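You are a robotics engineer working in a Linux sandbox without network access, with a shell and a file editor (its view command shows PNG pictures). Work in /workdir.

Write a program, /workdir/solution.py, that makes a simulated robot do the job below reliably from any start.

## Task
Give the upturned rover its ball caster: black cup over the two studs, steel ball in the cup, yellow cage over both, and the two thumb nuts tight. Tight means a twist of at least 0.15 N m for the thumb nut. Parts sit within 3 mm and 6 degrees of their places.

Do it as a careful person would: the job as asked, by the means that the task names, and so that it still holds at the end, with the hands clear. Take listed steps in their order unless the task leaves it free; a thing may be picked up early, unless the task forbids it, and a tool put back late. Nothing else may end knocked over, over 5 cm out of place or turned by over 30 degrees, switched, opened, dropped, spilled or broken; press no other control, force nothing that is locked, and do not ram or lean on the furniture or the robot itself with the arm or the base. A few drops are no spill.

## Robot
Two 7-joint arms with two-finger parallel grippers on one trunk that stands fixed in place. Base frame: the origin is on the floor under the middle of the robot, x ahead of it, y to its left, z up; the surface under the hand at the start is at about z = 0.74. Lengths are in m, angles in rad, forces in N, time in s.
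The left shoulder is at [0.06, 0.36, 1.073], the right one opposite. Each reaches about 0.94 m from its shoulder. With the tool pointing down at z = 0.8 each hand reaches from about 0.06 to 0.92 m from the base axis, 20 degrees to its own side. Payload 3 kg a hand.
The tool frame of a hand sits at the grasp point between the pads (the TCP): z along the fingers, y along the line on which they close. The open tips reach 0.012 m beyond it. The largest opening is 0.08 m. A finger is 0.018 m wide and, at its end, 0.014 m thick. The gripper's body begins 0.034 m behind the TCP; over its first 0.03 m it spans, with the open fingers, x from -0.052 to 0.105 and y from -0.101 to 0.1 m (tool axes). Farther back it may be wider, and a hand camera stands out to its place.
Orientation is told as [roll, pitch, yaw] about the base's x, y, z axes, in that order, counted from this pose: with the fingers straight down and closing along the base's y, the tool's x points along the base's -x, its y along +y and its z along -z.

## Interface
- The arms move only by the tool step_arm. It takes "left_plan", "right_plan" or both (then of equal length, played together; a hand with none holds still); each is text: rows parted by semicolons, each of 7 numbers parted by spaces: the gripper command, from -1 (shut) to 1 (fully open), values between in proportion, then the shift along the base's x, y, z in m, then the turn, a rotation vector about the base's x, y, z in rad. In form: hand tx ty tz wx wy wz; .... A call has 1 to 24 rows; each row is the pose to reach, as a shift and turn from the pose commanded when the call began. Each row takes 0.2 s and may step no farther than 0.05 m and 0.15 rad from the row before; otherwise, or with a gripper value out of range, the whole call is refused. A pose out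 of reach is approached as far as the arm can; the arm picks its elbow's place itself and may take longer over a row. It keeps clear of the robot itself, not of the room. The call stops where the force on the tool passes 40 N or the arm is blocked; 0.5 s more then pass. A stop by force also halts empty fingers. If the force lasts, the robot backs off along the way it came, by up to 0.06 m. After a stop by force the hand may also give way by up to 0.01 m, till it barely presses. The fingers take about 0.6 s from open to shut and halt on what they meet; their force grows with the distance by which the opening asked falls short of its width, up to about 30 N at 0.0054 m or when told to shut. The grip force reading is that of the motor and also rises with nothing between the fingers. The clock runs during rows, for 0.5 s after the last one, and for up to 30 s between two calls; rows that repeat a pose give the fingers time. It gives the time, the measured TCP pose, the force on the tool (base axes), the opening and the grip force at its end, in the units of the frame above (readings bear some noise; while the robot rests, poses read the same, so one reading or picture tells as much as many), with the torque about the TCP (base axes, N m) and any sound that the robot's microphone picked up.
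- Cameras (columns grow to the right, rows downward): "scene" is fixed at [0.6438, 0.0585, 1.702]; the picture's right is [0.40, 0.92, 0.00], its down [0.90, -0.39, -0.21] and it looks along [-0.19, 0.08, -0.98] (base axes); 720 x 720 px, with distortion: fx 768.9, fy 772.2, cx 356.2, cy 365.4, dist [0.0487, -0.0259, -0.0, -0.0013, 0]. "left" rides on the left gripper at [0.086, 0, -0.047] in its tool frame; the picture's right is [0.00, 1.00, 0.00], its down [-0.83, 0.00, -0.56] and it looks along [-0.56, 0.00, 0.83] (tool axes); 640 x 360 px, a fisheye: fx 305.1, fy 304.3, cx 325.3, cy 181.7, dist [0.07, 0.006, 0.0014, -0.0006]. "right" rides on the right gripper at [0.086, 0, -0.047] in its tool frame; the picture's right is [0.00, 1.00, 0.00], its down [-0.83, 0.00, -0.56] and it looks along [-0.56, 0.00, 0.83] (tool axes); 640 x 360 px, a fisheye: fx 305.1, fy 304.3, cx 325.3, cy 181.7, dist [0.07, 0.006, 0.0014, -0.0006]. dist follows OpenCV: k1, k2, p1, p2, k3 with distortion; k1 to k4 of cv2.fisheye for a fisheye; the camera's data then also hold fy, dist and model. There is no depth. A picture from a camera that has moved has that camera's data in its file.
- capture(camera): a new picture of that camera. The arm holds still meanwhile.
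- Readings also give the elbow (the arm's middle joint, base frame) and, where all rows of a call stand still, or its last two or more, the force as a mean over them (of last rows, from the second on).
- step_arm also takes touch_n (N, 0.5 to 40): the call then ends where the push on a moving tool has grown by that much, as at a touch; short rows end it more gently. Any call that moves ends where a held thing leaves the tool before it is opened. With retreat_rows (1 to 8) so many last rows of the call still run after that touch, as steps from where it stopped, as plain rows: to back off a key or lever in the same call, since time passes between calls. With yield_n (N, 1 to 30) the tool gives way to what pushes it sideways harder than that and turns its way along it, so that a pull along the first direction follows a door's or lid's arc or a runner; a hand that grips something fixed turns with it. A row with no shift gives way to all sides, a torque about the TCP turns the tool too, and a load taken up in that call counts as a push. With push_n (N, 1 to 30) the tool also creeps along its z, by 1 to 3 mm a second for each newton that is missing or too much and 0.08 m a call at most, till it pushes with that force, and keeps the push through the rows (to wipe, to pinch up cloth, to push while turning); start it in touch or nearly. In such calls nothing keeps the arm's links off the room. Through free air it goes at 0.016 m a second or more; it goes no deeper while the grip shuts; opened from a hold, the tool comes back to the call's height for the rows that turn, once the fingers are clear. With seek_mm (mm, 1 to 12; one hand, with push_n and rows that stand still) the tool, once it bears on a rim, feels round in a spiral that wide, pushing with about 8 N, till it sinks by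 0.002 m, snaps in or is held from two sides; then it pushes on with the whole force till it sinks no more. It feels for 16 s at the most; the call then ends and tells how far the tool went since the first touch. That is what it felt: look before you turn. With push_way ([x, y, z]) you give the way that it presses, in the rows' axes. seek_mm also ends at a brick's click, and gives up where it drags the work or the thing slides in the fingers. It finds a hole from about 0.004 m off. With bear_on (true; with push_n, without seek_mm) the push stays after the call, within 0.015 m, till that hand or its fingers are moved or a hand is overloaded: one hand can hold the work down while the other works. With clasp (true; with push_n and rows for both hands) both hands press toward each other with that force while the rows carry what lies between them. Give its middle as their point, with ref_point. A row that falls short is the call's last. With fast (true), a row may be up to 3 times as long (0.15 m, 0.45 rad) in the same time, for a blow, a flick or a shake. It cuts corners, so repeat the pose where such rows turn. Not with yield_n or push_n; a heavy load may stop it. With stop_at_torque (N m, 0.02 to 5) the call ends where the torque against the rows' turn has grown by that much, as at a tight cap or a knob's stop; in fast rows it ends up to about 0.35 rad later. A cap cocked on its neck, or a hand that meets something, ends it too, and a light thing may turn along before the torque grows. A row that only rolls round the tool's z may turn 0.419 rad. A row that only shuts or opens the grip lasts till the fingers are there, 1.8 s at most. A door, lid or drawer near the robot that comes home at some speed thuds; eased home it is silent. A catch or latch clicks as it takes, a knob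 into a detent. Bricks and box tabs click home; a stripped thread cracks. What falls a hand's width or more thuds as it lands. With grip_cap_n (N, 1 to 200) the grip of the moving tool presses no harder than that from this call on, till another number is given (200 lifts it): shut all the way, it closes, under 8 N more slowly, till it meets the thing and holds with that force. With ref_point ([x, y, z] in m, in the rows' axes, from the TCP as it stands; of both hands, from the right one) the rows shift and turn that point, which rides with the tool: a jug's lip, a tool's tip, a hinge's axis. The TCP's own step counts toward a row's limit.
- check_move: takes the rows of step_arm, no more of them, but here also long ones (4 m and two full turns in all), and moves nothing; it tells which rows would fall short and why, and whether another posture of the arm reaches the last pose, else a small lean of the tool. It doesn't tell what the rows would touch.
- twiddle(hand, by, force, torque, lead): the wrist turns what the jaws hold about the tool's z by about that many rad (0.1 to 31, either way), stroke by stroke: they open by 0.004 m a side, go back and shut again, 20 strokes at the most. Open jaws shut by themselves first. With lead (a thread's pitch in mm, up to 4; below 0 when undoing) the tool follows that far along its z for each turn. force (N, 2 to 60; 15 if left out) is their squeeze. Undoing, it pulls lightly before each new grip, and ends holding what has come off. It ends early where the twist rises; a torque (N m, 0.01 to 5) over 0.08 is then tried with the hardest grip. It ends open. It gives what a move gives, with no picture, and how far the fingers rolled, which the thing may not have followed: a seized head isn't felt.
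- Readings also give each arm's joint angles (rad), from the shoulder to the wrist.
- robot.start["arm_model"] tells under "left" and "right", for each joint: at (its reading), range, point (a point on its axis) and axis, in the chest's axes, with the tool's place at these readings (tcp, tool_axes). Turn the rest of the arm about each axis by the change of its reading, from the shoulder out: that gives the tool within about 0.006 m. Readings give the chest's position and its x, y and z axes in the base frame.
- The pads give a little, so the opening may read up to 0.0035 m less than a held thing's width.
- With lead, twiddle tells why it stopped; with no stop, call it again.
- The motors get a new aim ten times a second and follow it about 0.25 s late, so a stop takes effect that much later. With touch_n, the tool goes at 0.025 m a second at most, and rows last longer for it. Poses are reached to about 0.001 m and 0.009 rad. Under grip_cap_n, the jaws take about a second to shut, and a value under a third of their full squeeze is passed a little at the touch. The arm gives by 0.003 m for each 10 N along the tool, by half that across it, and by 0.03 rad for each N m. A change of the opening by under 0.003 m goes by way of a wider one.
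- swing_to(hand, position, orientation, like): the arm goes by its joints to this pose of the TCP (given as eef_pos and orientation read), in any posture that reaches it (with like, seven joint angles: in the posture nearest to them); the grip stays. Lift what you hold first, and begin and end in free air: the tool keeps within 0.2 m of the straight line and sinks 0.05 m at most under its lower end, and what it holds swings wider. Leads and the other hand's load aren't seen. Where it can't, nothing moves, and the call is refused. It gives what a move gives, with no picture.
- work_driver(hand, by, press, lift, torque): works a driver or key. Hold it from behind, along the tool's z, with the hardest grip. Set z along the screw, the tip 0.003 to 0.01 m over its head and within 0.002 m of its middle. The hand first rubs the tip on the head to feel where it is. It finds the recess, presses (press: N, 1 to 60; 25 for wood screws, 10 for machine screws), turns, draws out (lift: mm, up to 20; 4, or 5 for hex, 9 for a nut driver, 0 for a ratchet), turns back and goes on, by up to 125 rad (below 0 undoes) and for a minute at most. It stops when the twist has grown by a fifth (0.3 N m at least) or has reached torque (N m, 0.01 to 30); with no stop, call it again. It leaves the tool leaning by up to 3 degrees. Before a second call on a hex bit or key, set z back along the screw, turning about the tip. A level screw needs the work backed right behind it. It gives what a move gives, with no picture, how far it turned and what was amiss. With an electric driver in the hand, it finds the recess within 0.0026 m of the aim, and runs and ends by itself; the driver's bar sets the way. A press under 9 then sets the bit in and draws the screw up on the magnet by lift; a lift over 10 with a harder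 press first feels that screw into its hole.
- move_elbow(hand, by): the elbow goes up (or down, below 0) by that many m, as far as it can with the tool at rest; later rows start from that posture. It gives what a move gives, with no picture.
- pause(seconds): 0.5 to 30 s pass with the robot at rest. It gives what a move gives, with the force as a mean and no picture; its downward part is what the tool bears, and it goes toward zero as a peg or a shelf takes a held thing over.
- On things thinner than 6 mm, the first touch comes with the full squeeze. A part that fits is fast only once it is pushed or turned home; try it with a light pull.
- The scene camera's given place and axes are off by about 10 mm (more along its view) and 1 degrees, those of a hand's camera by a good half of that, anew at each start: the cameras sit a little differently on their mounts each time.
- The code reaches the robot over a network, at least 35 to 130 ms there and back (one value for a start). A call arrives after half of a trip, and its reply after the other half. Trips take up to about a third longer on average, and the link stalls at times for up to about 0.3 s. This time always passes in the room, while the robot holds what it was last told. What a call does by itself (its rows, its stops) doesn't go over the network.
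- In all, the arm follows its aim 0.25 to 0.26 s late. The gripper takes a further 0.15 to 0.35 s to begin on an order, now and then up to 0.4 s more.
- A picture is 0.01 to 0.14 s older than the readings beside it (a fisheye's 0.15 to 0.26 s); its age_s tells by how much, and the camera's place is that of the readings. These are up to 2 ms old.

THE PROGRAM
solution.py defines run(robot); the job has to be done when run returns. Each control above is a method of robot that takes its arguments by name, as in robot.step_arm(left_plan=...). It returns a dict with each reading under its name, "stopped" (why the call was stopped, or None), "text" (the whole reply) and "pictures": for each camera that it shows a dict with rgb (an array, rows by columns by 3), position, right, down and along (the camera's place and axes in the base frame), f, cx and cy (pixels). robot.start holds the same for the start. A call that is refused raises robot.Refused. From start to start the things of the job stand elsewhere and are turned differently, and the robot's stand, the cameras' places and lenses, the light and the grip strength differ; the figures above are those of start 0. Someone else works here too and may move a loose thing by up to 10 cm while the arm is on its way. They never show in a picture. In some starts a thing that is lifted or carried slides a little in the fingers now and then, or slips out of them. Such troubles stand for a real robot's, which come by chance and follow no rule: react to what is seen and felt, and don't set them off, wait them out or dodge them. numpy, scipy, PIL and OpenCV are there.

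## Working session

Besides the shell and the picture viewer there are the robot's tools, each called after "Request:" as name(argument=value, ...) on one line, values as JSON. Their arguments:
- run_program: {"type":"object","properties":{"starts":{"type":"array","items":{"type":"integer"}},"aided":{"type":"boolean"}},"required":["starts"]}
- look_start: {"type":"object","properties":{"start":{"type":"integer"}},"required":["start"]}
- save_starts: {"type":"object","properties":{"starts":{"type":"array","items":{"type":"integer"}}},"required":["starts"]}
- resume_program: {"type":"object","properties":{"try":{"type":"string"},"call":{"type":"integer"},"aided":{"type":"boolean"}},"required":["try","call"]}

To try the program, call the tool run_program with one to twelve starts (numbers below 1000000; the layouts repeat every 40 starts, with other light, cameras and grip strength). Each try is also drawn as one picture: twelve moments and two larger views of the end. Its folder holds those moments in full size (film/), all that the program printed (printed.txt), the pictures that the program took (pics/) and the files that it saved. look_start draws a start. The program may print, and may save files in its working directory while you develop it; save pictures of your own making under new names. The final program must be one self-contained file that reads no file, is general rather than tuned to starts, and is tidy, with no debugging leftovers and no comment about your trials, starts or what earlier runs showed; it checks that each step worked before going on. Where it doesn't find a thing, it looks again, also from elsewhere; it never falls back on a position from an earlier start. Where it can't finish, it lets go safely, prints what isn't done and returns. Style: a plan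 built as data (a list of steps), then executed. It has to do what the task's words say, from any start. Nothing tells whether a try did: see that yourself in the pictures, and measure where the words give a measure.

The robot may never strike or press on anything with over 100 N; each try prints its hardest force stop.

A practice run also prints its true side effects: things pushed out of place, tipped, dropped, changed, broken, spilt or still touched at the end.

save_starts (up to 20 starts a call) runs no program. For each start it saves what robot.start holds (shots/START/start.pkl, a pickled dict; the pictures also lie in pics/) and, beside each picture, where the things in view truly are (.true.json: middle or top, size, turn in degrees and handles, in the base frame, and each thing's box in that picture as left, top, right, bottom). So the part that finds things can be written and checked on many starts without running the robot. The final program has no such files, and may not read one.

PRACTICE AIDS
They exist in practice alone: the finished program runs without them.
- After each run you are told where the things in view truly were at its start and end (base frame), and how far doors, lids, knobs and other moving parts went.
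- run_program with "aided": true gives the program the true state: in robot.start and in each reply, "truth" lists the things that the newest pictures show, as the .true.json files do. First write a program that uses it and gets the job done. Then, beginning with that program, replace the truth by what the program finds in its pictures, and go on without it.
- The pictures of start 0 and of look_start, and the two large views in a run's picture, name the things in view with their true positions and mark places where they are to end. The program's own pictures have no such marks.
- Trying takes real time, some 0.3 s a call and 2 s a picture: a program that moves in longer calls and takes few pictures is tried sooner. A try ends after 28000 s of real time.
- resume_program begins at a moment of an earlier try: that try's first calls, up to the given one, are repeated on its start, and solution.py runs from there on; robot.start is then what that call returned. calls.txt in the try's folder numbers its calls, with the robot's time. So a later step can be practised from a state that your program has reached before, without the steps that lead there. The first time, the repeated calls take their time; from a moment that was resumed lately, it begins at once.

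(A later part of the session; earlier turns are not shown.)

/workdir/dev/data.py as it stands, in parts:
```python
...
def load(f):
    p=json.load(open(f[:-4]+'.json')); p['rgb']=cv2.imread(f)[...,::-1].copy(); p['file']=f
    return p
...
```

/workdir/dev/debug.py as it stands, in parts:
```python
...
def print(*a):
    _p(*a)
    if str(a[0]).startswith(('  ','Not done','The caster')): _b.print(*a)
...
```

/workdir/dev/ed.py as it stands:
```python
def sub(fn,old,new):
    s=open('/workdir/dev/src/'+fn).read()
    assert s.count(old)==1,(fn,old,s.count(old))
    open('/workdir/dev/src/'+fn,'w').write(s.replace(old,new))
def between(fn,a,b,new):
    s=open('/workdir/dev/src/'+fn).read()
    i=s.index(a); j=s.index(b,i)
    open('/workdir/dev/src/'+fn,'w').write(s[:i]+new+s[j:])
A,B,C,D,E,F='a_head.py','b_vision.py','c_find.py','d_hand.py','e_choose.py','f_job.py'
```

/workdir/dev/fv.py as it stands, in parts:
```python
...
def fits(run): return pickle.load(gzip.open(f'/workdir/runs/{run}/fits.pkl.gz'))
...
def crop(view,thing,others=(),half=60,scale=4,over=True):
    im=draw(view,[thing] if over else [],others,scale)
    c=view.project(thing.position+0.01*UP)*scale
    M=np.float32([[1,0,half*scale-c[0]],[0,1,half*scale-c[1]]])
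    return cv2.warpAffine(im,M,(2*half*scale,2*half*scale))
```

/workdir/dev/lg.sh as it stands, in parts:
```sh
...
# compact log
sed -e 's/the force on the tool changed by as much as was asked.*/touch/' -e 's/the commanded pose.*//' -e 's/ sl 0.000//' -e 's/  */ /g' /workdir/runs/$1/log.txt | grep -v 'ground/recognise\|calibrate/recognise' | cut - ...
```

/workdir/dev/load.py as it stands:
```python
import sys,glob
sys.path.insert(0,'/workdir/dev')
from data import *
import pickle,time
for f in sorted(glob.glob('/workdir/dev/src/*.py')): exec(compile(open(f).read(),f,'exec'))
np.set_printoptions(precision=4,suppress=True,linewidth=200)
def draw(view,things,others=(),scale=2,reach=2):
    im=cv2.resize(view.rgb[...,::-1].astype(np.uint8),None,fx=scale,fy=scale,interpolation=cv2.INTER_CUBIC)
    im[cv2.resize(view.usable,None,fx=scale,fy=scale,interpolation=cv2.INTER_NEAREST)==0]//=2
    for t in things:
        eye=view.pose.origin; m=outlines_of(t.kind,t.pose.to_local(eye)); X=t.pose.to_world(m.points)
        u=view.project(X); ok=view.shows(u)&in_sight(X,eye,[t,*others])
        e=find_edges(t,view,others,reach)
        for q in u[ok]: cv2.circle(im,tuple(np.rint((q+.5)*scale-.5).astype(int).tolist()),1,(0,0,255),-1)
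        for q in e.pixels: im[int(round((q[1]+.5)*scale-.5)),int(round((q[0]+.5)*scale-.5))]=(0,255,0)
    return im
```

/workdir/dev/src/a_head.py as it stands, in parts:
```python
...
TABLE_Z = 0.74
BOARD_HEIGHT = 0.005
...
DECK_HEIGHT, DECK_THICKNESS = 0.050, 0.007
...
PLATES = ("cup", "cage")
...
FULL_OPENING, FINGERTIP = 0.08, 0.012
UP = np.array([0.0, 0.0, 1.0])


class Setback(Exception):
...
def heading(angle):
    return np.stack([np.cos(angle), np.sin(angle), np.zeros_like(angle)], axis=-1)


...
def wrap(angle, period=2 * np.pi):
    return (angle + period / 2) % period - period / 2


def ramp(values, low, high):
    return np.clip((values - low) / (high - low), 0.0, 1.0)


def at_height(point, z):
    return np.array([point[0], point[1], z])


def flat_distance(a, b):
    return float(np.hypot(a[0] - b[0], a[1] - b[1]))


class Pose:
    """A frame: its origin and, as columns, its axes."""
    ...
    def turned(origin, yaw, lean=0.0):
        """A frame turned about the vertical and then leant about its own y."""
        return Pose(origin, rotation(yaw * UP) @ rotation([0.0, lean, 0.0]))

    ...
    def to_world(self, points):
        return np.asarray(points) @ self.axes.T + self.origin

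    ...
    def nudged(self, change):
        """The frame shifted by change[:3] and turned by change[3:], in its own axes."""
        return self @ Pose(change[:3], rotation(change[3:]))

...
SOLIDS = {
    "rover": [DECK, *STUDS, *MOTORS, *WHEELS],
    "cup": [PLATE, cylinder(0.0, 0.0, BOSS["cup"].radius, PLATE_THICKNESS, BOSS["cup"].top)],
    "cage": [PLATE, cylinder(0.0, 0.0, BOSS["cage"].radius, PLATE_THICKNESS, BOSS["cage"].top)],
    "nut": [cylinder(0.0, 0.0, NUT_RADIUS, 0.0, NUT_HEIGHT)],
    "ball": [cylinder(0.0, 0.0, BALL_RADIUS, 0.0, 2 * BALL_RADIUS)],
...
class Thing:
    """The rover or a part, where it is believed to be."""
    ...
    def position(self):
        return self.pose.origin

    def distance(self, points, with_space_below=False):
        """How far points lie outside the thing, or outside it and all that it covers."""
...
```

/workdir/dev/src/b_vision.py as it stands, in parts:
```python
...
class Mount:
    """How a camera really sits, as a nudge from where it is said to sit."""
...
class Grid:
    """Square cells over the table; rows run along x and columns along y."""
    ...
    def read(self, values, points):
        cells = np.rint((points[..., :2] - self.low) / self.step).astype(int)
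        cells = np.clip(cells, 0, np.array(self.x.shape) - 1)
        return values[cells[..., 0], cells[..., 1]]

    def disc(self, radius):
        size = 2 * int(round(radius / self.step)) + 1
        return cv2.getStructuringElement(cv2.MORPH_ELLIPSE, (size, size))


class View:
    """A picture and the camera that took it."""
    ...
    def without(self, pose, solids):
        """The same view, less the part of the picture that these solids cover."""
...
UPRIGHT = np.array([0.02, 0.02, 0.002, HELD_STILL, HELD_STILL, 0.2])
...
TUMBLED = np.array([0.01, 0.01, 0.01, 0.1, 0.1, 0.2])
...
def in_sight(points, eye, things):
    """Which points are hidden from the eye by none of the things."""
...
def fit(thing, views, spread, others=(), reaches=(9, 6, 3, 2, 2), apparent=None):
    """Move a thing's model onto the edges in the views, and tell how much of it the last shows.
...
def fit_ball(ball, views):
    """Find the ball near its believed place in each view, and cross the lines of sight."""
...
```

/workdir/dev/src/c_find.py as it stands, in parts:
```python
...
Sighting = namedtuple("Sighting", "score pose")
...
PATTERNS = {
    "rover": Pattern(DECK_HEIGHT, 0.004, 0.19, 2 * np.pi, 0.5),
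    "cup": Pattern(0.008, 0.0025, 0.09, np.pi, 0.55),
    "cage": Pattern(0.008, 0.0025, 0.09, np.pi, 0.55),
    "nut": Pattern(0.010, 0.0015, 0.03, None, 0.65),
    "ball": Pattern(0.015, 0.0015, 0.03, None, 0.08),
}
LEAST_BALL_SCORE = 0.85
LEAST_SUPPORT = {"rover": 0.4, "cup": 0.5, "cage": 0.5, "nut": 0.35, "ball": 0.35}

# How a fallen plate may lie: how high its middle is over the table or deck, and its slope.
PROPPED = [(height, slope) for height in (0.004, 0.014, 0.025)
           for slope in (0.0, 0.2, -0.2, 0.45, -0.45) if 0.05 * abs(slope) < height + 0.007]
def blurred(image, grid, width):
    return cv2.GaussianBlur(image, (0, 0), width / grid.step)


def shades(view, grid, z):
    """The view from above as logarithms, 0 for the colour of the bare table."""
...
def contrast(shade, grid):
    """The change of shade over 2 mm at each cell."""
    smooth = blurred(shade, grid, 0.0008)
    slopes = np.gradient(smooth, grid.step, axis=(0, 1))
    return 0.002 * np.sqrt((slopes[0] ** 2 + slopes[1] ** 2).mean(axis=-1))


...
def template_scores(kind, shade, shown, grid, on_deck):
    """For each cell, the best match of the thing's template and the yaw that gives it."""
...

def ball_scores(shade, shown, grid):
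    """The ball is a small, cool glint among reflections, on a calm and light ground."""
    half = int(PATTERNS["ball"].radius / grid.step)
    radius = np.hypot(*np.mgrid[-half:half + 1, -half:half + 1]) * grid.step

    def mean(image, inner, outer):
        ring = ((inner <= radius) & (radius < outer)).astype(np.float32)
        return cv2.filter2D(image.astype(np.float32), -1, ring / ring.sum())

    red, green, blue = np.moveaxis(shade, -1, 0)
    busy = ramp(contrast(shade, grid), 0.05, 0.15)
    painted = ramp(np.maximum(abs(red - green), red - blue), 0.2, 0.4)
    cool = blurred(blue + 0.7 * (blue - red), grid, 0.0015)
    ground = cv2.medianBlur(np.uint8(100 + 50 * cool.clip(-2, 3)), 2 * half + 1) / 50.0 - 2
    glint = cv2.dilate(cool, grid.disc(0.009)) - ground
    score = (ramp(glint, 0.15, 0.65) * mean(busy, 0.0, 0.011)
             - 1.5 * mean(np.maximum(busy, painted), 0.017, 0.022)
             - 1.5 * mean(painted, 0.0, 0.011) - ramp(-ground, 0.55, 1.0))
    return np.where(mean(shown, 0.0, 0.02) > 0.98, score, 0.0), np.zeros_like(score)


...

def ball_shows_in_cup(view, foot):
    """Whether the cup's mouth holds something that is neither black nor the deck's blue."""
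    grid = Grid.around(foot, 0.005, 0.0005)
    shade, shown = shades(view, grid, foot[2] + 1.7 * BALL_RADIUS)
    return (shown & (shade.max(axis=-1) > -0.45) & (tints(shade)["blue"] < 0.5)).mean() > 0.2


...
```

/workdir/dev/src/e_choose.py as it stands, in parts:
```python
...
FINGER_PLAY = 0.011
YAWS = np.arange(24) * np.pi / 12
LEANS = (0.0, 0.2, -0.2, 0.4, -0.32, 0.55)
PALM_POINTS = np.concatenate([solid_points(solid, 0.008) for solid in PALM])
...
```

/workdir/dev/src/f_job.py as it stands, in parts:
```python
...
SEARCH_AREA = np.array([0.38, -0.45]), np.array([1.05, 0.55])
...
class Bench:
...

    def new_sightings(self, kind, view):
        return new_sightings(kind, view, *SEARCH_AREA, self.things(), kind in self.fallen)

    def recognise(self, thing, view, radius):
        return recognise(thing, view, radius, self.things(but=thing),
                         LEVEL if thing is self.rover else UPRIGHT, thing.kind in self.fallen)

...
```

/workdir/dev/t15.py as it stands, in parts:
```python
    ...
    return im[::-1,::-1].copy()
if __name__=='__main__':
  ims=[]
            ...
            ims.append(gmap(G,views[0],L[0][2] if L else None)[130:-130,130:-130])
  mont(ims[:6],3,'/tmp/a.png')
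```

View /workdir/runs/017_start13/film.png

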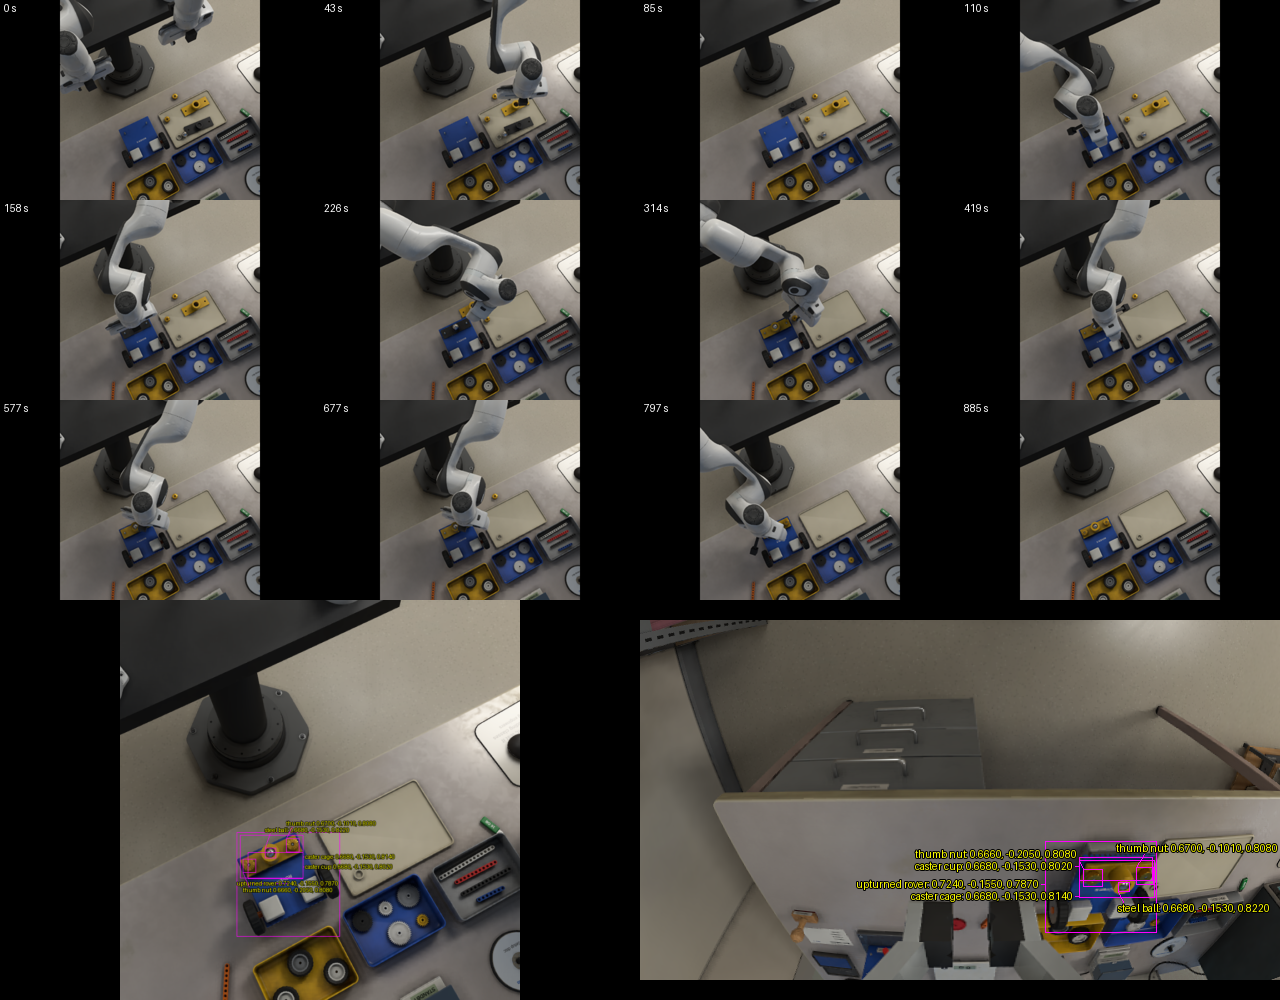

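```bash
cd /workdir/dev; cat > t16.py <<'E'
from fv import *
import re,ast,sys
def captures(run):
    L=[l for l in open(f'/workdir/runs/{run}/calls_log.txt') if ' capture ' in l]
    P=sorted(f for f in glob.glob(f'/workdir/runs/{run}/pics/*.png') if '/000_' not in f)
    assert len(L)==len(P),(len(L),len(P))
    return [(int(l.split()[0][1:]),float(l.split()[1][2:]),p) for l,p in zip(L,P)]
def drops():
  for d in sorted(glob.glob('/workdir/runs/016_start*')):
    run=d.split('/')[-1]; C=captures(run); F=fits(run)
    for l in open(d+'/log.txt'):
        if not l.startswith('DROP'): continue
        n=int(l.split()[1]); kind=l.split()[2]; tr=ast.literal_eval(l[l.index('('):])
        if tr[1][2]<0.5 or tr[0]>0.2: continue
        i=[c[0] for c in C].index(n); _,t,p=C[i-1]; cam=p.split('_')[-1][0]
        m=Mount(); m.calibrated=True
        m.error=[v[2] for f in F for v in f['views'] if v[0][-1]==cam][-1]
        rv=[f for f in F if f['kind']=='rover' and int(f['views'][-1][0][:-1])<=t][-1]
        yield run,n,kind,tr,View(load(p),m),Thing('rover',Pose(*rv['out'])),View(load(C[i][2]),Mount())
if __name__=='__main__':
  ims=[]
  for run,n,kind,tr,v,rover,sc in drops():
    if kind not in sys.argv[1:]: continue
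    t0=time.time()
    pose=recognise(Thing(kind,Pose(at_height(tr[1],.74)+[.02,.02,0])),v,0.14,[rover],UPRIGHT,True)
    h={'cup':.012,'cage':.018,'nut':.0065,'ball':.0125}[kind]
    ss=[s for s in new_sightings(kind,sc,*SEARCH_AREA,[rover],True) if flat_distance(s.pose.origin,tr[1])<0.05]
    e=pose and np.round(1000*(pose.to_world(h*UP)-tr[1]))
    good=pose and np.abs(e).max()<7 and (kind in('nut','ball') or abs(np.degrees(pose.slant)-tr[2])<4)
    print(run[9:],n,kind,'z',tr[1][2],'tilt',tr[2],'->',e,pose and round(np.degrees(pose.slant)),'scene',[round(s.score,2) for s in ss],'OK' if good else 'BAD',round(time.time()-t0,1))
    if not good:
        th=Thing(kind,pose or Pose(tr[1])); im=crop(v,th,[rover],half=75,scale=2,over=bool(pose))
        ims.append(cv2.putText(im,f'{run[9:]} {n}',(5,15),0,.5,(255,255,255)))
  while len(ims)%4: ims.append(ims[0]*0)
  if ims: cv2.imwrite('/tmp/a.png',np.vstack([np.hstack(ims[i:i+4]) for i in range(0,len(ims),4)]))
E
python3 t16.py cup cage nut ball
```

```text
0 37 nut z 0.751 tilt 180 -> [ 2.  1. -3.] 0 scene [1.0] OK 0.4
0 73 cage z 0.77 tilt 24 -> [ 0. -1. -0.] 23 scene [0.88] OK 2.3
0 91 cup z 0.782 tilt 29 -> [ 0.  0. -2.] 25 scene [] BAD 2.2
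1 76 nut z 0.746 tilt 0 -> [-2.  1.  3.] 0 scene [0.99] OK 0.4
1 97 nut z 0.752 tilt 90 -> [-22. -27.  -4.] 0 scene [0.96] BAD 0.5
1 168 nut z 0.796 tilt 180 -> [-0. -1.  1.] 0 scene [0.98] OK 0.4
1 189 cage z 0.764 tilt 6 -> [-1.  1.  2.] 6 scene [1.0] OK 2.1
1 210 cup z 0.752 tilt 0 -> [-2.  1.  1.] 0 scene [0.99] OK 2.0
1 229 cup z 0.752 tilt 0 -> [-1.  1.  1.] 0 scene [0.98] OK 2.0
1 248 cup z 0.812 tilt 9 -> None None scene [0.78] BAD 3.0
1 266 ball z 0.753 tilt 168 -> None None scene [1.09] BAD 1.0
10 36 nut z 0.796 tilt 0 -> [ 1. -1.  0.] 0 scene [0.99] OK 0.5
10 88 nut z 0.751 tilt 0 -> [ 2.  1. -3.] 0 scene [1.0] OK 0.6
10 138 nut z 0.746 tilt 0 -> [ 1. -1.  2.] 0 scene [1.0] OK 0.5
10 174 nut z 0.796 tilt 0 -> [ 1. -2.  0.] 0 scene [1.0] OK 0.4
10 192 cage z 0.763 tilt 0 -> [ 1.  1. -2.] 0 scene [0.97] OK 2.2
10 210 cage z 0.817 tilt 36 -> [ 5. -1.  1.] 19 scene [0.78] BAD 2.7
10 250 cup z 0.758 tilt 108 -> None None scene [] BAD 2.6
16 70 nut z 0.796 tilt 0 -> [ 1. -0.  1.] 0 scene [0.98] OK 0.6
16 89 nut z 0.746 tilt 180 -> [ 19. -92.  51.] 0 scene [] BAD 0.6
16 168 cup z 0.826 tilt 0 -> [ 2.  0. -3.] 0 scene [0.93] OK 2.2
16 187 ball z 0.753 tilt 105 -> None None scene [1.31] BAD 0.9
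17 85 nut z 0.796 tilt 0 -> [-1.  1.  1.] 0 scene [0.97] OK 0.4
17 126 cage z 0.758 tilt 0 -> [-1.  1. -1.] 0 scene [1.0] OK 2.0
17 144 cage z 0.808 tilt 0 -> [-1.  1. -0.] 0 scene [0.97] OK 2.2
17 182 cup z 0.776 tilt 22 -> [-2.  0.  1.] 22 scene [] OK 2.6
17 201 ball z 0.758 tilt 120 -> [-0.  2. -3.] 0 scene [1.07] OK 1.4
18 54 nut z 0.755 tilt 0 -> [ 1.  1. -5.] 0 scene [1.0] OK 0.5
18 72 nut z 0.755 tilt 0 -> [-1.  1. -6.] 0 scene [1.0] OK 0.3
18 90 nut z 0.814 tilt 0 -> [  7.  -5. -16.] 0 scene [0.99] BAD 0.3
18 124 cage z 0.836 tilt 5 -> [0. 0. 0.] 5 scene [0.98] OK 3.1
18 145 cup z 0.757 tilt 0 -> [ 1.  1. -1.] 0 scene [1.0] OK 2.4
18 166 cup z 0.752 tilt 0 -> [0. 0. 1.] 0 scene [0.83] OK 2.0
18 243 cup z 0.761 tilt 179 -> None None scene [0.72] BAD 2.3
18 262 ball z 0.803 tilt 149 -> None None scene [] BAD 0.5
3 71 nut z 0.755 tilt 0 -> [ 4. -1. -6.] 0 scene [1.0] OK 0.3
3 110 nut z 0.754 tilt 14 -> [-0.  5. -6.] 0 scene [1.0] OK 0.4
3 133 nut z 0.746 tilt 0 -> [1. 0. 2.] 0 scene [1.0] OK 0.4
3 154 nut z 0.746 tilt 0 -> [1. 1. 2.] 0 scene [0.87] OK 0.6
3 194 nut z 0.796 tilt 0 -> [-0.  0.  0.] 0 scene [1.0] OK 0.6
3 212 cage z 0.765 tilt 6 -> [-1.  0.  1.] 6 scene [1.0] OK 2.6
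3 245 ball z 0.758 tilt 45 -> [-1.  1. -3.] 0 scene [1.25] OK 1.3
3 263 ball z 0.753 tilt 47 -> [5. 3. 2.] 0 scene [0.9] OK 1.3
3 281 ball z 0.753 tilt 116 -> None None scene [1.39] BAD 0.7
8 61 nut z 0.814 tilt 0 -> [  8.   2. -17.] 0 scene [0.99] BAD 0.3
8 138 nut z 0.814 tilt 0 -> [  5.  -6. -17.] 0 scene [0.98] BAD 0.3
8 159 cage z 0.758 tilt 0 -> [ 1.  1. -2.] 0 scene [0.99] OK 2.3
8 180 cage z 0.836 tilt 4 -> [ 0.  1. -0.] 5 scene [0.95] OK 2.2
8 234 cup z 0.752 tilt 0 -> [ 1. -0. -0.] 0 scene [0.92] OK 3.0
8 252 cup z 0.752 tilt 0 -> [ 1. -0. -1.] 0 scene [0.58] OK 2.1
8 320 cup z 0.76 tilt 7 -> [ 1.  1. -2.] 7 scene [0.56] OK 2.1
8 340 ball z 0.753 tilt 41 -> None None scene [1.03] BAD 0.3
8 380 ball z 0.753 tilt 23 -> [-2. -0.  2.] 0 scene [1.28] OK 0.4
```

View /tmp/a.png

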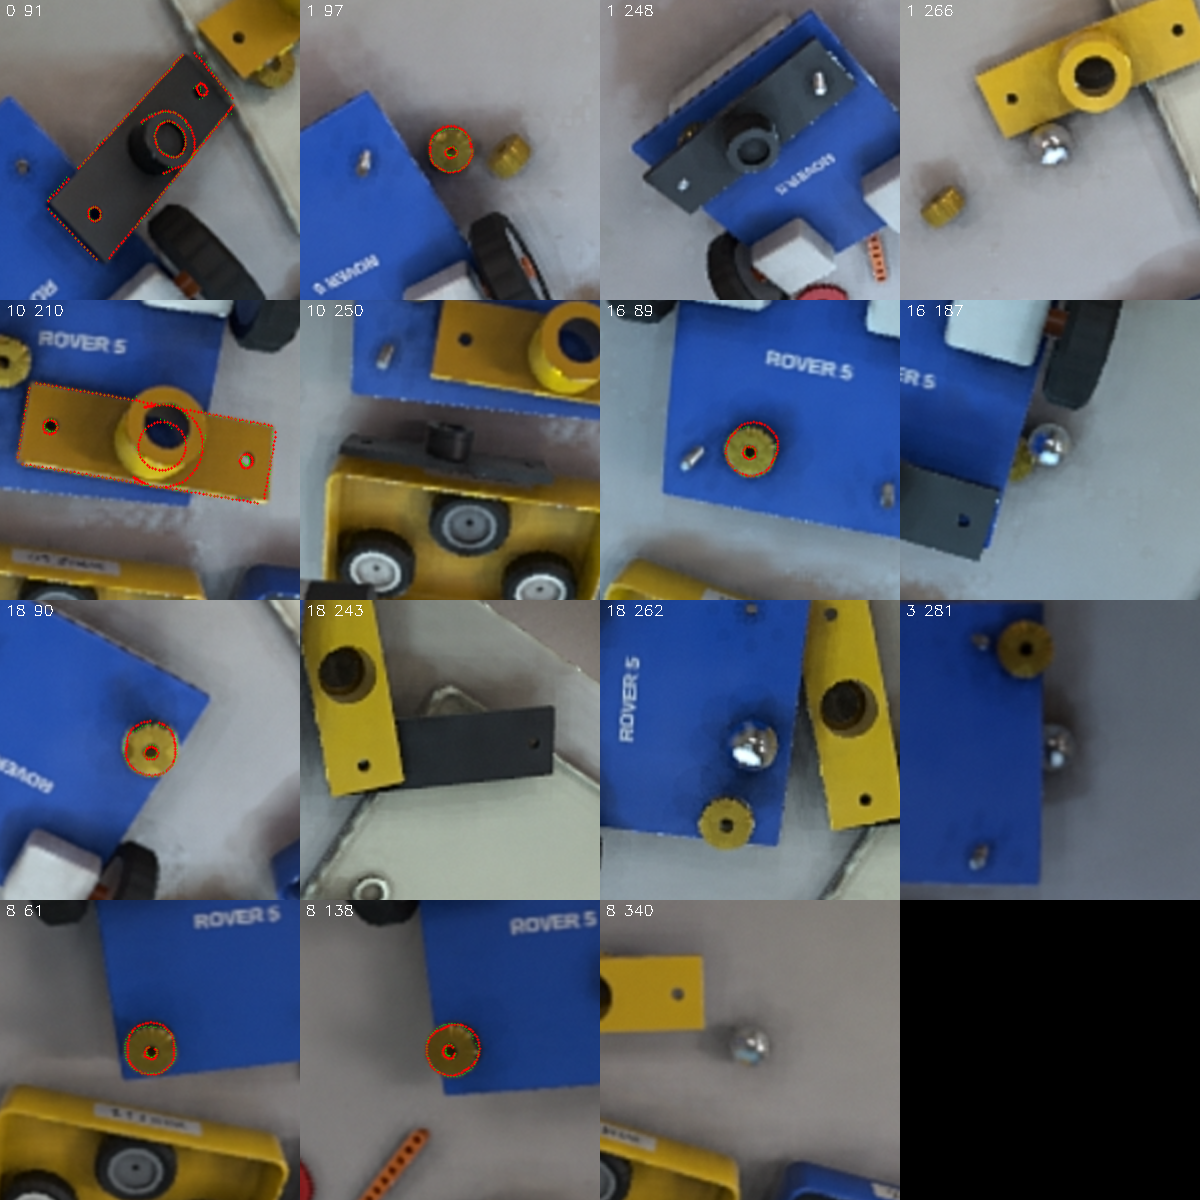

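```bash
cd /workdir/dev; cat > t17.py <<'E'
from t16 import *
import re
from multiprocessing import Pool
def ballviews():
  out=[]
  for d in sorted(glob.glob('/workdir/runs/016_start*')):
    run=d.split('/')[-1]; C=captures(run); F=fits(run)
    ev=[]  # (call, centre) whenever the ball's place changes
    txt=open(d+'/log.txt').read().split('\n')
    for l in txt:
        if l.startswith('DROP') and l.split()[2]=='ball':
            ev.append((int(l.split()[1]),ast.literal_eval(l[l.index('('):])[1]))
    picks=[int(l.split()[1][1:]) for l in txt if l.strip().startswith('grasp #') and ' ball ' in l]
    for n,c in ev:
        end=min([p for p in picks if p>n]+[9999])
        for k,t,p in C:
            if n-6<=k<=end and (k>=n or k==[x[0] for x in C if x[0]<n][-1]):
                cam=p.split('_')[-1][0]; m=Mount(); m.calibrated=True
                if cam!='s': m.error=[v[2] for f in F for v in f['views'] if v[0][-1]==cam][-1]
                rv=[f for f in F if f['kind']=='rover' and int(f['views'][-1][0][:-1])<=t][-1]
                out.append((run,k,p,m.error,c,rv['out']))
  return out
def feats(view,low,high):
    pattern=PATTERNS['ball']; grid=Grid(low-pattern.radius,high+pattern.radius,pattern.step)
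    shade,shown=shades(view,grid,TABLE_Z+pattern.height)
    half=int(pattern.radius/grid.step); X,Y=np.mgrid[-half:half+1,-half:half+1]*grid.step; radius=np.hypot(X,Y)
    def mean(image,inner,outer,a=None):
        ring=((inner<=radius)&(radius<outer))
        if a is not None: ring=ring&(X*np.cos(a)+Y*np.sin(a)>0)
        ring=ring.astype(np.float32)
        return cv2.filter2D(image.astype(np.float32),-1,ring/ring.sum())
    red,green,blue=np.moveaxis(shade,-1,0)
    busy=ramp(contrast(shade,grid),.05,.15); painted=ramp(np.maximum(abs(red-green),red-blue),.2,.4)
    cool=blurred(blue+.7*(blue-red),grid,.0015)
    ground=cv2.medianBlur(np.uint8(100+50*cool.clip(-2,3)),2*half+1)/50.-2
    glint=cv2.dilate(cool,grid.disc(.009))-ground
    core=ramp(glint,.15,.65)*mean(busy,0,.011); bp=np.maximum(busy,painted)
    full=mean(bp,.017,.022); halfring=np.min([mean(bp,.017,.022,a) for a in np.arange(8)*np.pi/4],axis=0)
    inner=mean(painted,0,.011); dark=ramp(-ground,.55,1.)
    sc=np.where(mean(shown,0,.014)>.98,mean(busy,0,.011)*(.3+.7*ramp(glint,.15,.65))-1.0*halfring-1.0*inner-dark,0)
    res=[]
    while sc.max()>0.03 and len(res)<14:
        c=np.unravel_index(sc.argmax(),sc.shape); p=np.array([grid.x[c],grid.y[c],.7425])
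        r=fit_ball(Thing('ball',Pose(p)),[view]); 
        res.append(dict(p=r.pose.origin,like=r.support,sc=sc[c],core=core[c],full=full[c],half=halfring[c],inner=inner[c],dark=dark[c],glint=glint[c]))
        sc[np.hypot(grid.x-grid.x[c],grid.y-grid.y[c])<.0225]=0
    return res
def job(a):
    run,k,p,err,c,rv=a; m=Mount(); m.error=err; m.calibrated=True; v=View(load(p),m); sc='scene' in p
    R=feats(v,*SEARCH_AREA)
    for r in R:
        r['true']=c[2]>.5 and flat_distance(r['p'],c)<(.035 if sc else .012); r['run']=run; r['k']=k; r['pic']=p; r['err']=err; r['scene']=sc
        r['dist']=np.linalg.norm(r['p']-v.pose.origin)
    return a,R
if __name__=='__main__':
    with Pool(4) as P: O=P.map(job,ballviews())
    pickle.dump(O,open('/tmp/b17.pkl','wb'))
    for a,R in O:
        T=[r for r in R if r['true']]; Fa=sorted([r for r in R if not r['true']],key=lambda r:-r['like']-r['sc'])
        f=lambda r:'L%.2f S%.2f c%.2f f%.2f h%.2f i%.2f d%.2f'%(r['like'],r['sc'],r['core'],r['full'],r['half'],r['inner'],r['dist'])
        if a[4][2]>.5 or Fa and Fa[0]['like']+Fa[0]['sc']>.8: print(a[0][9:],a[1],a[2].split('_')[-1][0],'|',f(T[0]) if T else 'none','|',f(Fa[0]) if Fa else '')
E
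python3 t17.py
```

```text
0 107 l | none | L0.72 S0.36 c0.79 f0.35 h0.02 i0.04 d0.54
0 109 s | none | L0.53 S0.60 c0.86 f0.41 h0.15 i0.00 d1.04
0 112 r | none | L0.87 S0.64 c0.73 f0.24 h0.08 i0.00 d0.61
0 115 r | none | L0.60 S0.52 c0.58 f0.24 h0.06 i0.00 d0.35
0 118 r | none | L0.67 S0.48 c0.65 f0.33 h0.17 i-0.00 d0.49
0 121 r | none | L0.45 S0.40 c0.61 f0.47 h0.12 i0.09 d0.39
0 124 r | none | L0.44 S0.44 c0.68 f0.37 h0.01 i0.23 d0.56
0 126 s | none | L0.51 S0.61 c0.87 f0.40 h0.14 i0.00 d1.04
0 129 l | none | L0.70 S0.38 c0.67 f0.54 h0.19 i0.09 d0.41
0 132 l | none | L0.53 S0.57 c0.78 f0.42 h0.19 i0.00 d0.41
0 136 r | none | L0.63 S0.46 c0.64 f0.34 h0.14 i-0.00 d0.79
0 140 l | none | L0.82 S0.58 c0.80 f0.45 h0.14 i0.08 d0.61
0 144 r | none | L0.62 S0.55 c0.71 f0.38 h0.19 i0.02 d0.64
0 148 l | none | L0.71 S0.50 c0.62 f0.21 h0.00 i0.12 d0.55
0 152 r | none | L0.93 S0.69 c0.71 f0.49 h0.01 i0.01 d0.58
1 264 l | L0.64 S0.67 c0.77 f0.40 h0.06 i0.04 d0.37 | L0.65 S0.50 c0.79 f0.09 h0.00 i0.00 d0.47
1 266 s | L0.88 S0.72 c0.76 f0.40 h0.04 i0.00 d1.00 | L0.63 S0.58 c0.91 f0.59 h0.33 i0.00 d1.02
1 269 l | L0.75 S0.65 c0.69 f0.40 h0.05 i0.00 d0.25 | L0.53 S0.57 c0.84 f0.31 h0.26 i0.01 d0.51
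1 271 s | L0.88 S0.73 c0.76 f0.40 h0.04 i0.00 d1.00 | L0.61 S0.58 c0.92 f0.59 h0.34 i0.00 d1.02
1 274 l | L0.58 S0.72 c0.75 f0.39 h0.03 i0.01 d0.25 | L0.51 S0.56 c0.84 f0.34 h0.27 i0.01 d0.51
1 277 l | L0.65 S0.68 c0.69 f0.36 h0.00 i0.00 d0.36 | L0.74 S0.38 c0.74 f0.56 h0.24 i0.12 d0.44
1 281 r | L0.87 S0.68 c0.86 f0.44 h0.07 i0.12 d0.36 | L0.71 S0.23 c0.10 f0.18 h0.03 i0.00 d0.43
1 285 l | L1.02 S0.76 c0.75 f0.40 h0.01 i0.00 d0.42 | L0.63 S0.49 c0.60 f0.32 h0.11 i0.00 d0.45
1 288 l | L0.80 S0.63 c0.71 f0.43 h0.07 i0.03 d0.25 | L0.72 S0.42 c0.60 f0.33 h0.18 i0.01 d0.51
1 292 r | L1.00 S0.77 c0.83 f0.39 h0.04 i0.01 d0.49 | L0.75 S0.39 c0.57 f0.34 h0.11 i0.08 d0.60
1 296 l | L0.68 S0.71 c0.80 f0.43 h0.05 i0.03 d0.25 | L0.66 S0.52 c0.83 f0.34 h0.29 i0.01 d0.50
1 300 l | L0.77 S0.58 c0.71 f0.46 h0.09 i0.06 d0.39 | L0.89 S0.45 c0.50 f0.23 h0.08 i-0.00 d0.69
1 304 r | none | L0.62 S0.36 c0.22 f0.33 h0.02 i0.00 d0.68
1 307 r | L0.88 S0.70 c0.81 f0.44 h0.08 i0.03 d0.44 | L0.64 S0.57 c0.70 f0.33 h0.02 i0.11 d0.60
1 311 l | L0.81 S0.69 c0.73 f0.39 h0.04 i0.01 d0.25 | L0.65 S0.54 c0.84 f0.37 h0.28 i0.01 d0.50
1 324 l | none | L0.88 S0.48 c0.50 f0.17 h0.08 i-0.00 d0.66
1 326 s | none | L0.64 S0.58 c0.91 f0.59 h0.34 i-0.00 d1.02
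1 329 l | none | L0.58 S0.45 c0.46 f0.11 h0.00 i0.00 d0.30
1 331 s | none | L0.62 S0.57 c0.92 f0.59 h0.34 i0.00 d1.02
1 334 l | none | L0.70 S0.39 c0.68 f0.57 h0.23 i0.09 d0.44
1 338 r | none | L0.58 S0.24 c0.00 f0.08 h0.00 i0.01 d0.45
1 342 l | none | L0.66 S0.46 c0.56 f0.28 h0.09 i-0.00 d0.45
1 346 r | none | L0.63 S0.38 c0.50 f0.38 h0.05 i0.07 d0.67
1 350 l | none | L0.76 S0.51 c0.61 f0.24 h0.10 i0.00 d0.69
1 354 r | none | L0.75 S0.25 c0.00 f0.36 h0.00 i0.00 d0.70
1 358 r | none | L0.61 S0.51 c0.73 f0.38 h0.03 i0.18 d0.61
10 267 r | L0.80 S0.72 c0.81 f0.29 h0.09 i0.00 d0.57 | L0.59 S0.58 c0.73 f0.23 h0.06 i0.09 d0.45
10 269 s | L0.89 S0.70 c0.79 f0.41 h0.09 i0.01 d1.00 | L0.72 S0.24 c0.00 f0.09 h0.00 i0.00 d0.97
10 272 l | L0.95 S0.77 c0.81 f0.34 h0.04 i0.00 d0.26 | L0.56 S0.43 c0.67 f0.31 h0.09 i0.15 d0.29
16 185 r | L1.07 S0.58 c0.63 f0.37 h0.03 i0.04 d0.37 | L0.74 S0.43 c0.56 f0.34 h0.19 i0.00 d0.63
16 187 s | L1.10 S0.71 c0.91 f0.41 h0.07 i0.13 d0.98 | L0.56 S0.71 c0.72 f0.39 h0.07 i0.00 d1.04
16 190 r | L1.07 S0.68 c0.88 f0.36 h0.06 i0.14 d0.25 | L0.75 S0.29 c0.40 f0.24 h0.15 i-0.00 d0.54
17 199 r | L0.87 S0.42 c0.30 f0.04 h0.00 i-0.00 d0.46 | L0.81 S0.28 c0.29 f0.21 h0.10 i-0.00 d0.74
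17 201 s | L0.91 S0.41 c0.26 f0.15 h0.00 i0.00 d1.09 | L0.73 S0.51 c0.55 f0.37 h0.13 i0.00 d1.11
17 205 l | L0.64 S0.48 c0.36 f0.04 h0.00 i0.00 d0.26 | L0.50 S0.25 c0.16 f0.19 h0.07 i0.00 d0.36
17 220 r | none | L0.72 S0.31 c0.73 f0.63 h0.32 i0.10 d0.49
17 222 s | none | L0.74 S0.52 c0.56 f0.37 h0.13 i0.00 d1.11
17 225 r | none | L0.55 S0.46 c0.39 f0.18 h0.04 i0.00 d0.59
17 227 s | none | L0.74 S0.52 c0.56 f0.37 h0.13 i0.00 d1.11
17 230 r | none | L0.70 S0.48 c0.62 f0.54 h0.14 i0.00 d0.62
17 234 l | none | L0.66 S0.43 c0.58 f0.27 h0.20 i0.01 d0.60
17 237 l | none | L0.67 S0.54 c0.68 f0.27 h0.12 i0.02 d0.67
17 241 r | none | L0.48 S0.58 c0.71 f0.28 h0.14 i0.00 d0.28
17 244 r | none | L0.72 S0.27 c0.60 f0.49 h0.17 i0.18 d0.63
17 247 r | none | L0.68 S0.42 c0.67 f0.52 h0.23 i0.03 d0.41
17 251 l | none | L0.59 S0.48 c0.76 f0.25 h0.13 i0.15 d0.60
17 255 r | none | L0.74 S0.58 c0.49 f0.21 h0.00 i0.02 d0.70
18 260 r | none | L0.73 S0.49 c0.72 f0.41 h0.12 i0.12 d0.59
18 262 s | none | L0.61 S0.69 c0.89 f0.47 h0.20 i0.00 d1.26
3 243 r | L0.93 S0.72 c0.76 f0.13 h0.04 i0.00 d0.35 | L0.86 S0.42 c0.69 f0.44 h0.13 i0.17 d0.60
3 245 s | L0.77 S0.67 c0.75 f0.17 h0.07 i0.01 d0.95 | L0.93 S0.29 c0.09 f0.18 h0.01 i0.00 d0.94
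3 248 r | L0.81 S0.61 c0.73 f0.20 h0.07 i0.05 d0.24 | L0.53 S0.42 c0.36 f0.22 h0.03 i0.00 d0.50
3 261 r | L0.65 S0.58 c0.57 f0.14 h0.01 i0.02 d0.35 | L0.68 S0.45 c0.65 f0.39 h0.15 i0.08 d0.56
3 263 s | L0.66 S0.52 c0.50 f0.21 h0.05 i0.00 d0.95 | L0.91 S0.29 c0.09 f0.18 h0.01 i0.00 d0.94
3 266 r | L0.57 S0.56 c0.56 f0.19 h0.03 i0.03 d0.24 | L0.74 S0.39 c0.54 f0.31 h0.14 i-0.00 d0.40
3 279 r | L0.73 S0.48 c0.78 f0.57 h0.24 i0.06 d0.35 | L0.58 S0.44 c0.66 f0.41 h0.12 i0.10 d0.52
3 281 s | L1.15 S0.67 c0.76 f0.38 h0.08 i0.00 d0.97 | L0.94 S0.29 c0.08 f0.18 h0.00 i0.00 d0.94
8 338 r | L0.55 S0.43 c0.34 f0.08 h0.00 i0.00 d0.38 | L0.57 S0.57 c0.63 f0.36 h0.07 i-0.00 d0.55
8 340 s | L0.75 S0.55 c0.44 f0.13 h0.00 i0.01 d0.97 | L0.64 S0.54 c0.87 f0.40 h0.17 i0.16 d1.12
8 343 r | L0.76 S0.47 c0.37 f0.11 h0.00 i0.01 d0.26 | L0.56 S0.63 c0.72 f0.39 h0.05 i0.03 d0.48
8 356 r | L0.93 S0.61 c0.61 f0.16 h0.00 i0.04 d0.49 | L0.64 S0.57 c0.60 f0.37 h0.05 i-0.00 d0.59
8 358 s | L0.99 S0.67 c0.74 f0.17 h0.02 i0.06 d1.04 | L0.63 S0.52 c0.86 f0.39 h0.17 i0.17 d1.13
8 362 l | L0.72 S0.69 c0.70 f0.08 h0.00 i0.03 d0.28 | L0.82 S0.40 c0.51 f0.24 h0.16 i0.00 d0.66
8 377 r | L0.76 S0.52 c0.43 f0.08 h0.00 i0.00 d0.38 | L0.80 S0.39 c0.79 f0.53 h0.31 i0.11 d0.59
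8 380 s | L0.80 S0.65 c0.61 f0.10 h0.01 i0.00 d0.96 | L0.63 S0.52 c0.87 f0.40 h0.17 i0.17 d1.13
```

```bash
cd /workdir/dev; python3 - <<'X'
from ed import *
sub(C,'''LEAST_BALL_SCORE = 0.85
''','''LEAST_BALL_SCORE, LEAST_STRAY_BALL_SCORE = 0.85, 1.0
''')
between(C,'def ball_scores(','def new_sightings(','''def ball_scores(shade, shown, grid, strayed):
    """The ball is a small, cool glint among reflections, on a calm and light ground.

    A ball that has strayed may have rolled against something, so one calm side will do.
    """
    half = int(PATTERNS["ball"].radius / grid.step)
    x, y = np.mgrid[-half:half + 1, -half:half + 1] * grid.step
    radius = np.hypot(x, y)

    def mean(image, inner, outer, side=True):
        ring = ((inner <= radius) & (radius < outer) & side).astype(np.float32)
        return cv2.filter2D(image.astype(np.float32), -1, ring / ring.sum())

    red, green, blue = np.moveaxis(shade, -1, 0)
    busy = ramp(contrast(shade, grid), 0.05, 0.15)
    painted = ramp(np.maximum(abs(red - green), red - blue), 0.2, 0.4)
    cool = blurred(blue + 0.7 * (blue - red), grid, 0.0015)
    ground = cv2.medianBlur(np.uint8(100 + 50 * cool.clip(-2, 3)), 2 * half + 1) / 50.0 - 2
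    glint = cv2.dilate(cool, grid.disc(0.009)) - ground
    sides = [x * way[0] + y * way[1] > 0 for way in heading(YAWS[::3])] if strayed else [True]
    unrest = np.min([mean(np.maximum(busy, painted), 0.017, 0.022, side) for side in sides], axis=0)
    score = (ramp(glint, 0.15, 0.65) * mean(busy, 0.0, 0.011) - 1.5 * unrest
             - 1.5 * mean(painted, 0.0, 0.011) - ramp(-ground, 0.55, 1.0))
    return np.where(mean(shown, 0.0, 0.02) > 0.98, score, 0.0), np.zeros_like(score)


def sightings(kind, view, low, high, strayed=False, on_deck=False):
    """Where a thing of this kind seems to stand between two corners of the table, best first."""
    pattern = PATTERNS[kind]
    floor = TABLE_Z + (DECK_HEIGHT if on_deck else 0.0)
    grid = Grid(low - pattern.radius, high + pattern.radius, pattern.step)
    shade, shown = shades(view, grid, floor + pattern.height)
    if kind == "ball":
        scores, yaws = ball_scores(shade, shown, grid, strayed)
    else:
        scores, yaws = template_scores(kind, shade, shown, grid, on_deck)
    scores[(grid.x < low[0]) | (grid.x > high[0]) | (grid.y < low[1]) | (grid.y > high[1])] = 0.0
    z = floor + (DECK_HEIGHT if kind == "rover" else 0.0 if on_deck else BOARD_HEIGHT / 2)
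    least_score = pattern.least_score * (0.7 if strayed else 1.0)
    found = []
    while scores.max() > least_score and len(found) < (12 if strayed else 6):
        cell = np.unravel_index(scores.argmax(), scores.shape)
        span = np.hypot(grid.x - grid.x[cell], grid.y - grid.y[cell])
        weights = np.maximum(scores - 0.9 * scores[cell], 0.0) * (span < 0.01)
        centre = [np.average(grid.x, weights=weights), np.average(grid.y, weights=weights), z]
        found.append(Sighting(float(scores[cell]), Pose.turned(centre, yaws[cell])))
        scores[span < 0.75 * pattern.radius] = 0.0
    if kind == "ball":
        fits = [fit_ball(Thing(kind, seen.pose), [view]) for seen in found]
        found = [Sighting(seen.score + result.support, result.pose)
                 for seen, result in zip(found, fits)]
        found = [seen for seen in found
                 if seen.score > (LEAST_STRAY_BALL_SCORE if strayed else LEAST_BALL_SCORE)]
    return sorted(found, key=lambda seen: -seen.score)


''')
between(C,'def new_sightings(','def ball_shows_in_cup','''def new_sightings(kind, view, low, high, known, strayed):
    """The sightings that the known things do not explain; a stray part may be on the deck."""
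    rovers = [thing for thing in known if thing.kind == "rover"]
    found = [seen for seen in sightings(kind, view, low, high, strayed)
             if in_sight(seen.pose.origin[None] + 0.012 * UP, view.pose.origin, rovers)[0]]
    if strayed and kind != "ball":
        for thing in known:
            if kind == "nut" and thing.kind == "cage":
                view = view.without(thing.pose, SOLIDS["cage"])
        found += [seen for seen in sightings(kind, view, low, high, strayed, on_deck=True)
                  if rovers[0].distance(seen.pose.origin) < 0.01]
    return [seen for seen in sorted(found, key=lambda seen: -seen.score)
            if all(flat_distance(seen.pose.origin, thing.position) > 0.018
                   for thing in known if thing.kind == kind)]


def fit_propped(plate, view, others):
    """Fit a plate that may rest on something or lean against it."""
    def best(guesses):
        fits = [fit(Thing(plate.kind, guess), [view], TUMBLED, others) for guess in guesses]
        return max(fits, key=lambda result: result.support
                   * (result.pose.origin[2] > plate.position[2] - 0.008))

    ray = plate.position + PATTERNS[plate.kind].height * UP - view.pose.origin
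    sloped = best(Pose.turned(plate.position + ray * height / ray[2], plate.pose.yaw, slope)
                  for height, slope in PROPPED)
    return best(sloped.pose.nudged([0.0, 0.0, 0.0, roll, 0.0, 0.0])
                for roll in np.linspace(-0.45, 0.45, 7))


def recognise(thing, view, radius, others, spread, strayed=False):
    """The pose of a thing within the radius of where it is believed to be, if it shows there."""
    period = PATTERNS[thing.kind].period
    found = new_sightings(thing.kind, view, thing.position - radius, thing.position + radius,
                          others, strayed)
    found.sort(key=lambda seen: 2 * flat_distance(seen.pose.origin, thing.position) - seen.score)
    for sighting in found[:3]:
        if thing.kind == "ball":
            return sighting.pose
        turn = wrap(sighting.pose.yaw - thing.pose.yaw, period) if period else 0.0
        guess = Thing(thing.kind, Pose.turned(sighting.pose.origin, thing.pose.yaw + turn))
        result = fit(guess, [view], spread, others)
        if strayed and thing.kind in PLATES:
            propped = fit_propped(guess, view, others)
            if propped.support > max(result.support, LEAST_SUPPORT[thing.kind]) + 0.1:
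                result = propped
        if result.support >= LEAST_SUPPORT[thing.kind]:
            return result.pose
    return None


''')
sub(C,'# How a fallen plate may lie','# How a stray plate may lie')
sub(E,'YAWS = np.arange(24) * np.pi / 12\n','')
sub(A,'''UP = np.array([0.0, 0.0, 1.0])
''','''UP = np.array([0.0, 0.0, 1.0])
YAWS = np.arange(24) * np.pi / 12
''')
X
python3 t16.py cup cage nut ball | grep -v "nut.*OK" | cut -c1-110; python3 - <<'X'
from t16 import *
for run,n,kind,tr,v,rover,sc in drops():
    if (run[9:],n)==('1',248):
        c=np.array(tr[1])
        for od in (0,1): print([(round(s.score,2),s.pose.origin,round(s.pose.yaw,2),rover.distance(s.pose.origin)) for s in sightings(kind,v,c-.1,c+.1,True,od)])
X
```

```text
0 73 cage z 0.77 tilt 24 -> [ 0. -1. -0.] 23 scene [0.88] OK 2.9
0 91 cup z 0.782 tilt 29 -> [ 0.  0. -3.] 25 scene [] BAD 2.3
1 97 nut z 0.752 tilt 90 -> [-22. -27.  -4.] 0 scene [0.96, 0.59] BAD 0.3
1 189 cage z 0.764 tilt 6 -> [-1.  1.  2.] 6 scene [1.0] OK 2.3
1 210 cup z 0.752 tilt 0 -> [-2.  1.  1.] 0 scene [0.99] OK 2.2
1 229 cup z 0.752 tilt 0 -> [-1.  1.  1.] 0 scene [0.98] OK 2.2
1 248 cup z 0.812 tilt 9 -> None None scene [0.78] BAD 3.8
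1 266 ball z 0.753 tilt 168 -> [0. 0. 2.] 0 scene [1.59] OK 1.4
10 192 cage z 0.763 tilt 0 -> [ 1.  1. -2.] 0 scene [0.97] OK 2.2
10 210 cage z 0.817 tilt 36 -> [ 0. -1.  1.] 36 scene [0.78] OK 2.3
10 250 cup z 0.758 tilt 108 -> None None scene [0.52] BAD 3.8
16 89 nut z 0.746 tilt 180 -> [ 19. -92.  51.] 0 scene [] BAD 0.3
16 168 cup z 0.826 tilt 0 -> [ 2.  0. -3.] 0 scene [0.93] OK 2.6
16 187 ball z 0.753 tilt 105 -> [-0. -2.  2.] 0 scene [1.77] OK 2.7
17 126 cage z 0.758 tilt 0 -> [-1.  1. -1.] 0 scene [1.0, 0.43] OK 2.3
17 144 cage z 0.808 tilt 0 -> [-1.  1. -0.] 0 scene [0.97] OK 3.0
17 182 cup z 0.776 tilt 22 -> [-2. -0.  1.] 22 scene [] OK 2.5
17 201 ball z 0.758 tilt 120 -> [-0.  2. -3.] 0 scene [1.19] OK 2.0
18 90 nut z 0.814 tilt 0 -> [  7.  -5. -16.] 0 scene [0.99] BAD 0.7
18 124 cage z 0.836 tilt 5 -> [0. 0. 1.] 5 scene [0.98] OK 2.5
18 145 cup z 0.757 tilt 0 -> [ 1.  1. -1.] 0 scene [1.0] OK 2.8
18 166 cup z 0.752 tilt 0 -> [0. 0. 1.] 0 scene [0.83] OK 2.4
18 243 cup z 0.761 tilt 179 -> None None scene [0.72] BAD 3.4
18 262 ball z 0.803 tilt 149 -> None None scene [] BAD 2.3
3 212 cage z 0.765 tilt 6 -> [-1.  0.  1.] 6 scene [1.0] OK 2.4
3 245 ball z 0.758 tilt 45 -> [-1.  1. -3.] 0 scene [1.4] OK 2.0
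3 263 ball z 0.753 tilt 47 -> [4. 3. 2.] 0 scene [1.1] OK 1.6
3 281 ball z 0.753 tilt 116 -> [-1.  0.  2.] 0 scene [1.82] OK 1.7
8 61 nut z 0.814 tilt 0 -> [  8.   2. -17.] 0 scene [0.99] BAD 0.7
8 138 nut z 0.814 tilt 0 -> [  5.  -6. -17.] 0 scene [0.98] BAD 0.4
8 159 cage z 0.758 tilt 0 -> [ 1.  1. -2.] 0 scene [0.99] OK 2.9
8 180 cage z 0.836 tilt 4 -> [-0.  1. -0.] 5 scene [0.95, 0.44] OK 2.4
8 234 cup z 0.752 tilt 0 -> [ 1. -0. -0.] 0 scene [0.92] OK 2.4
8 252 cup z 0.752 tilt 0 -> [ 1. -0. -1.] 0 scene [0.58] OK 2.5
8 320 cup z 0.76 tilt 7 -> [ 1.  1. -2.] 7 scene [0.56] OK 2.0
8 340 ball z 0.753 tilt 41 -> None None scene [1.16] BAD 1.4
8 380 ball z 0.753 tilt 23 -> [-2.  0.  2.] 0 scene [1.4] OK 1.5
[(0.49, array([ 0.6547, -0.2285,  0.7425]), 1.57, np.float64(0.03481092334085272))]
[(0.66, array([ 0.7214, -0.2752,  0.79  ]), 2.75, np.float64(-0.007573023491669792)), (0.64, array([ 0.6248, -0.1863,  0.79  ]), 1.57, np.float64(1.4816849232994811e-08)), (0.57, array([ 0.7222, -0.1004,  0.79  ]), 3.06, np.float64(-0.006089616086797039))]
```

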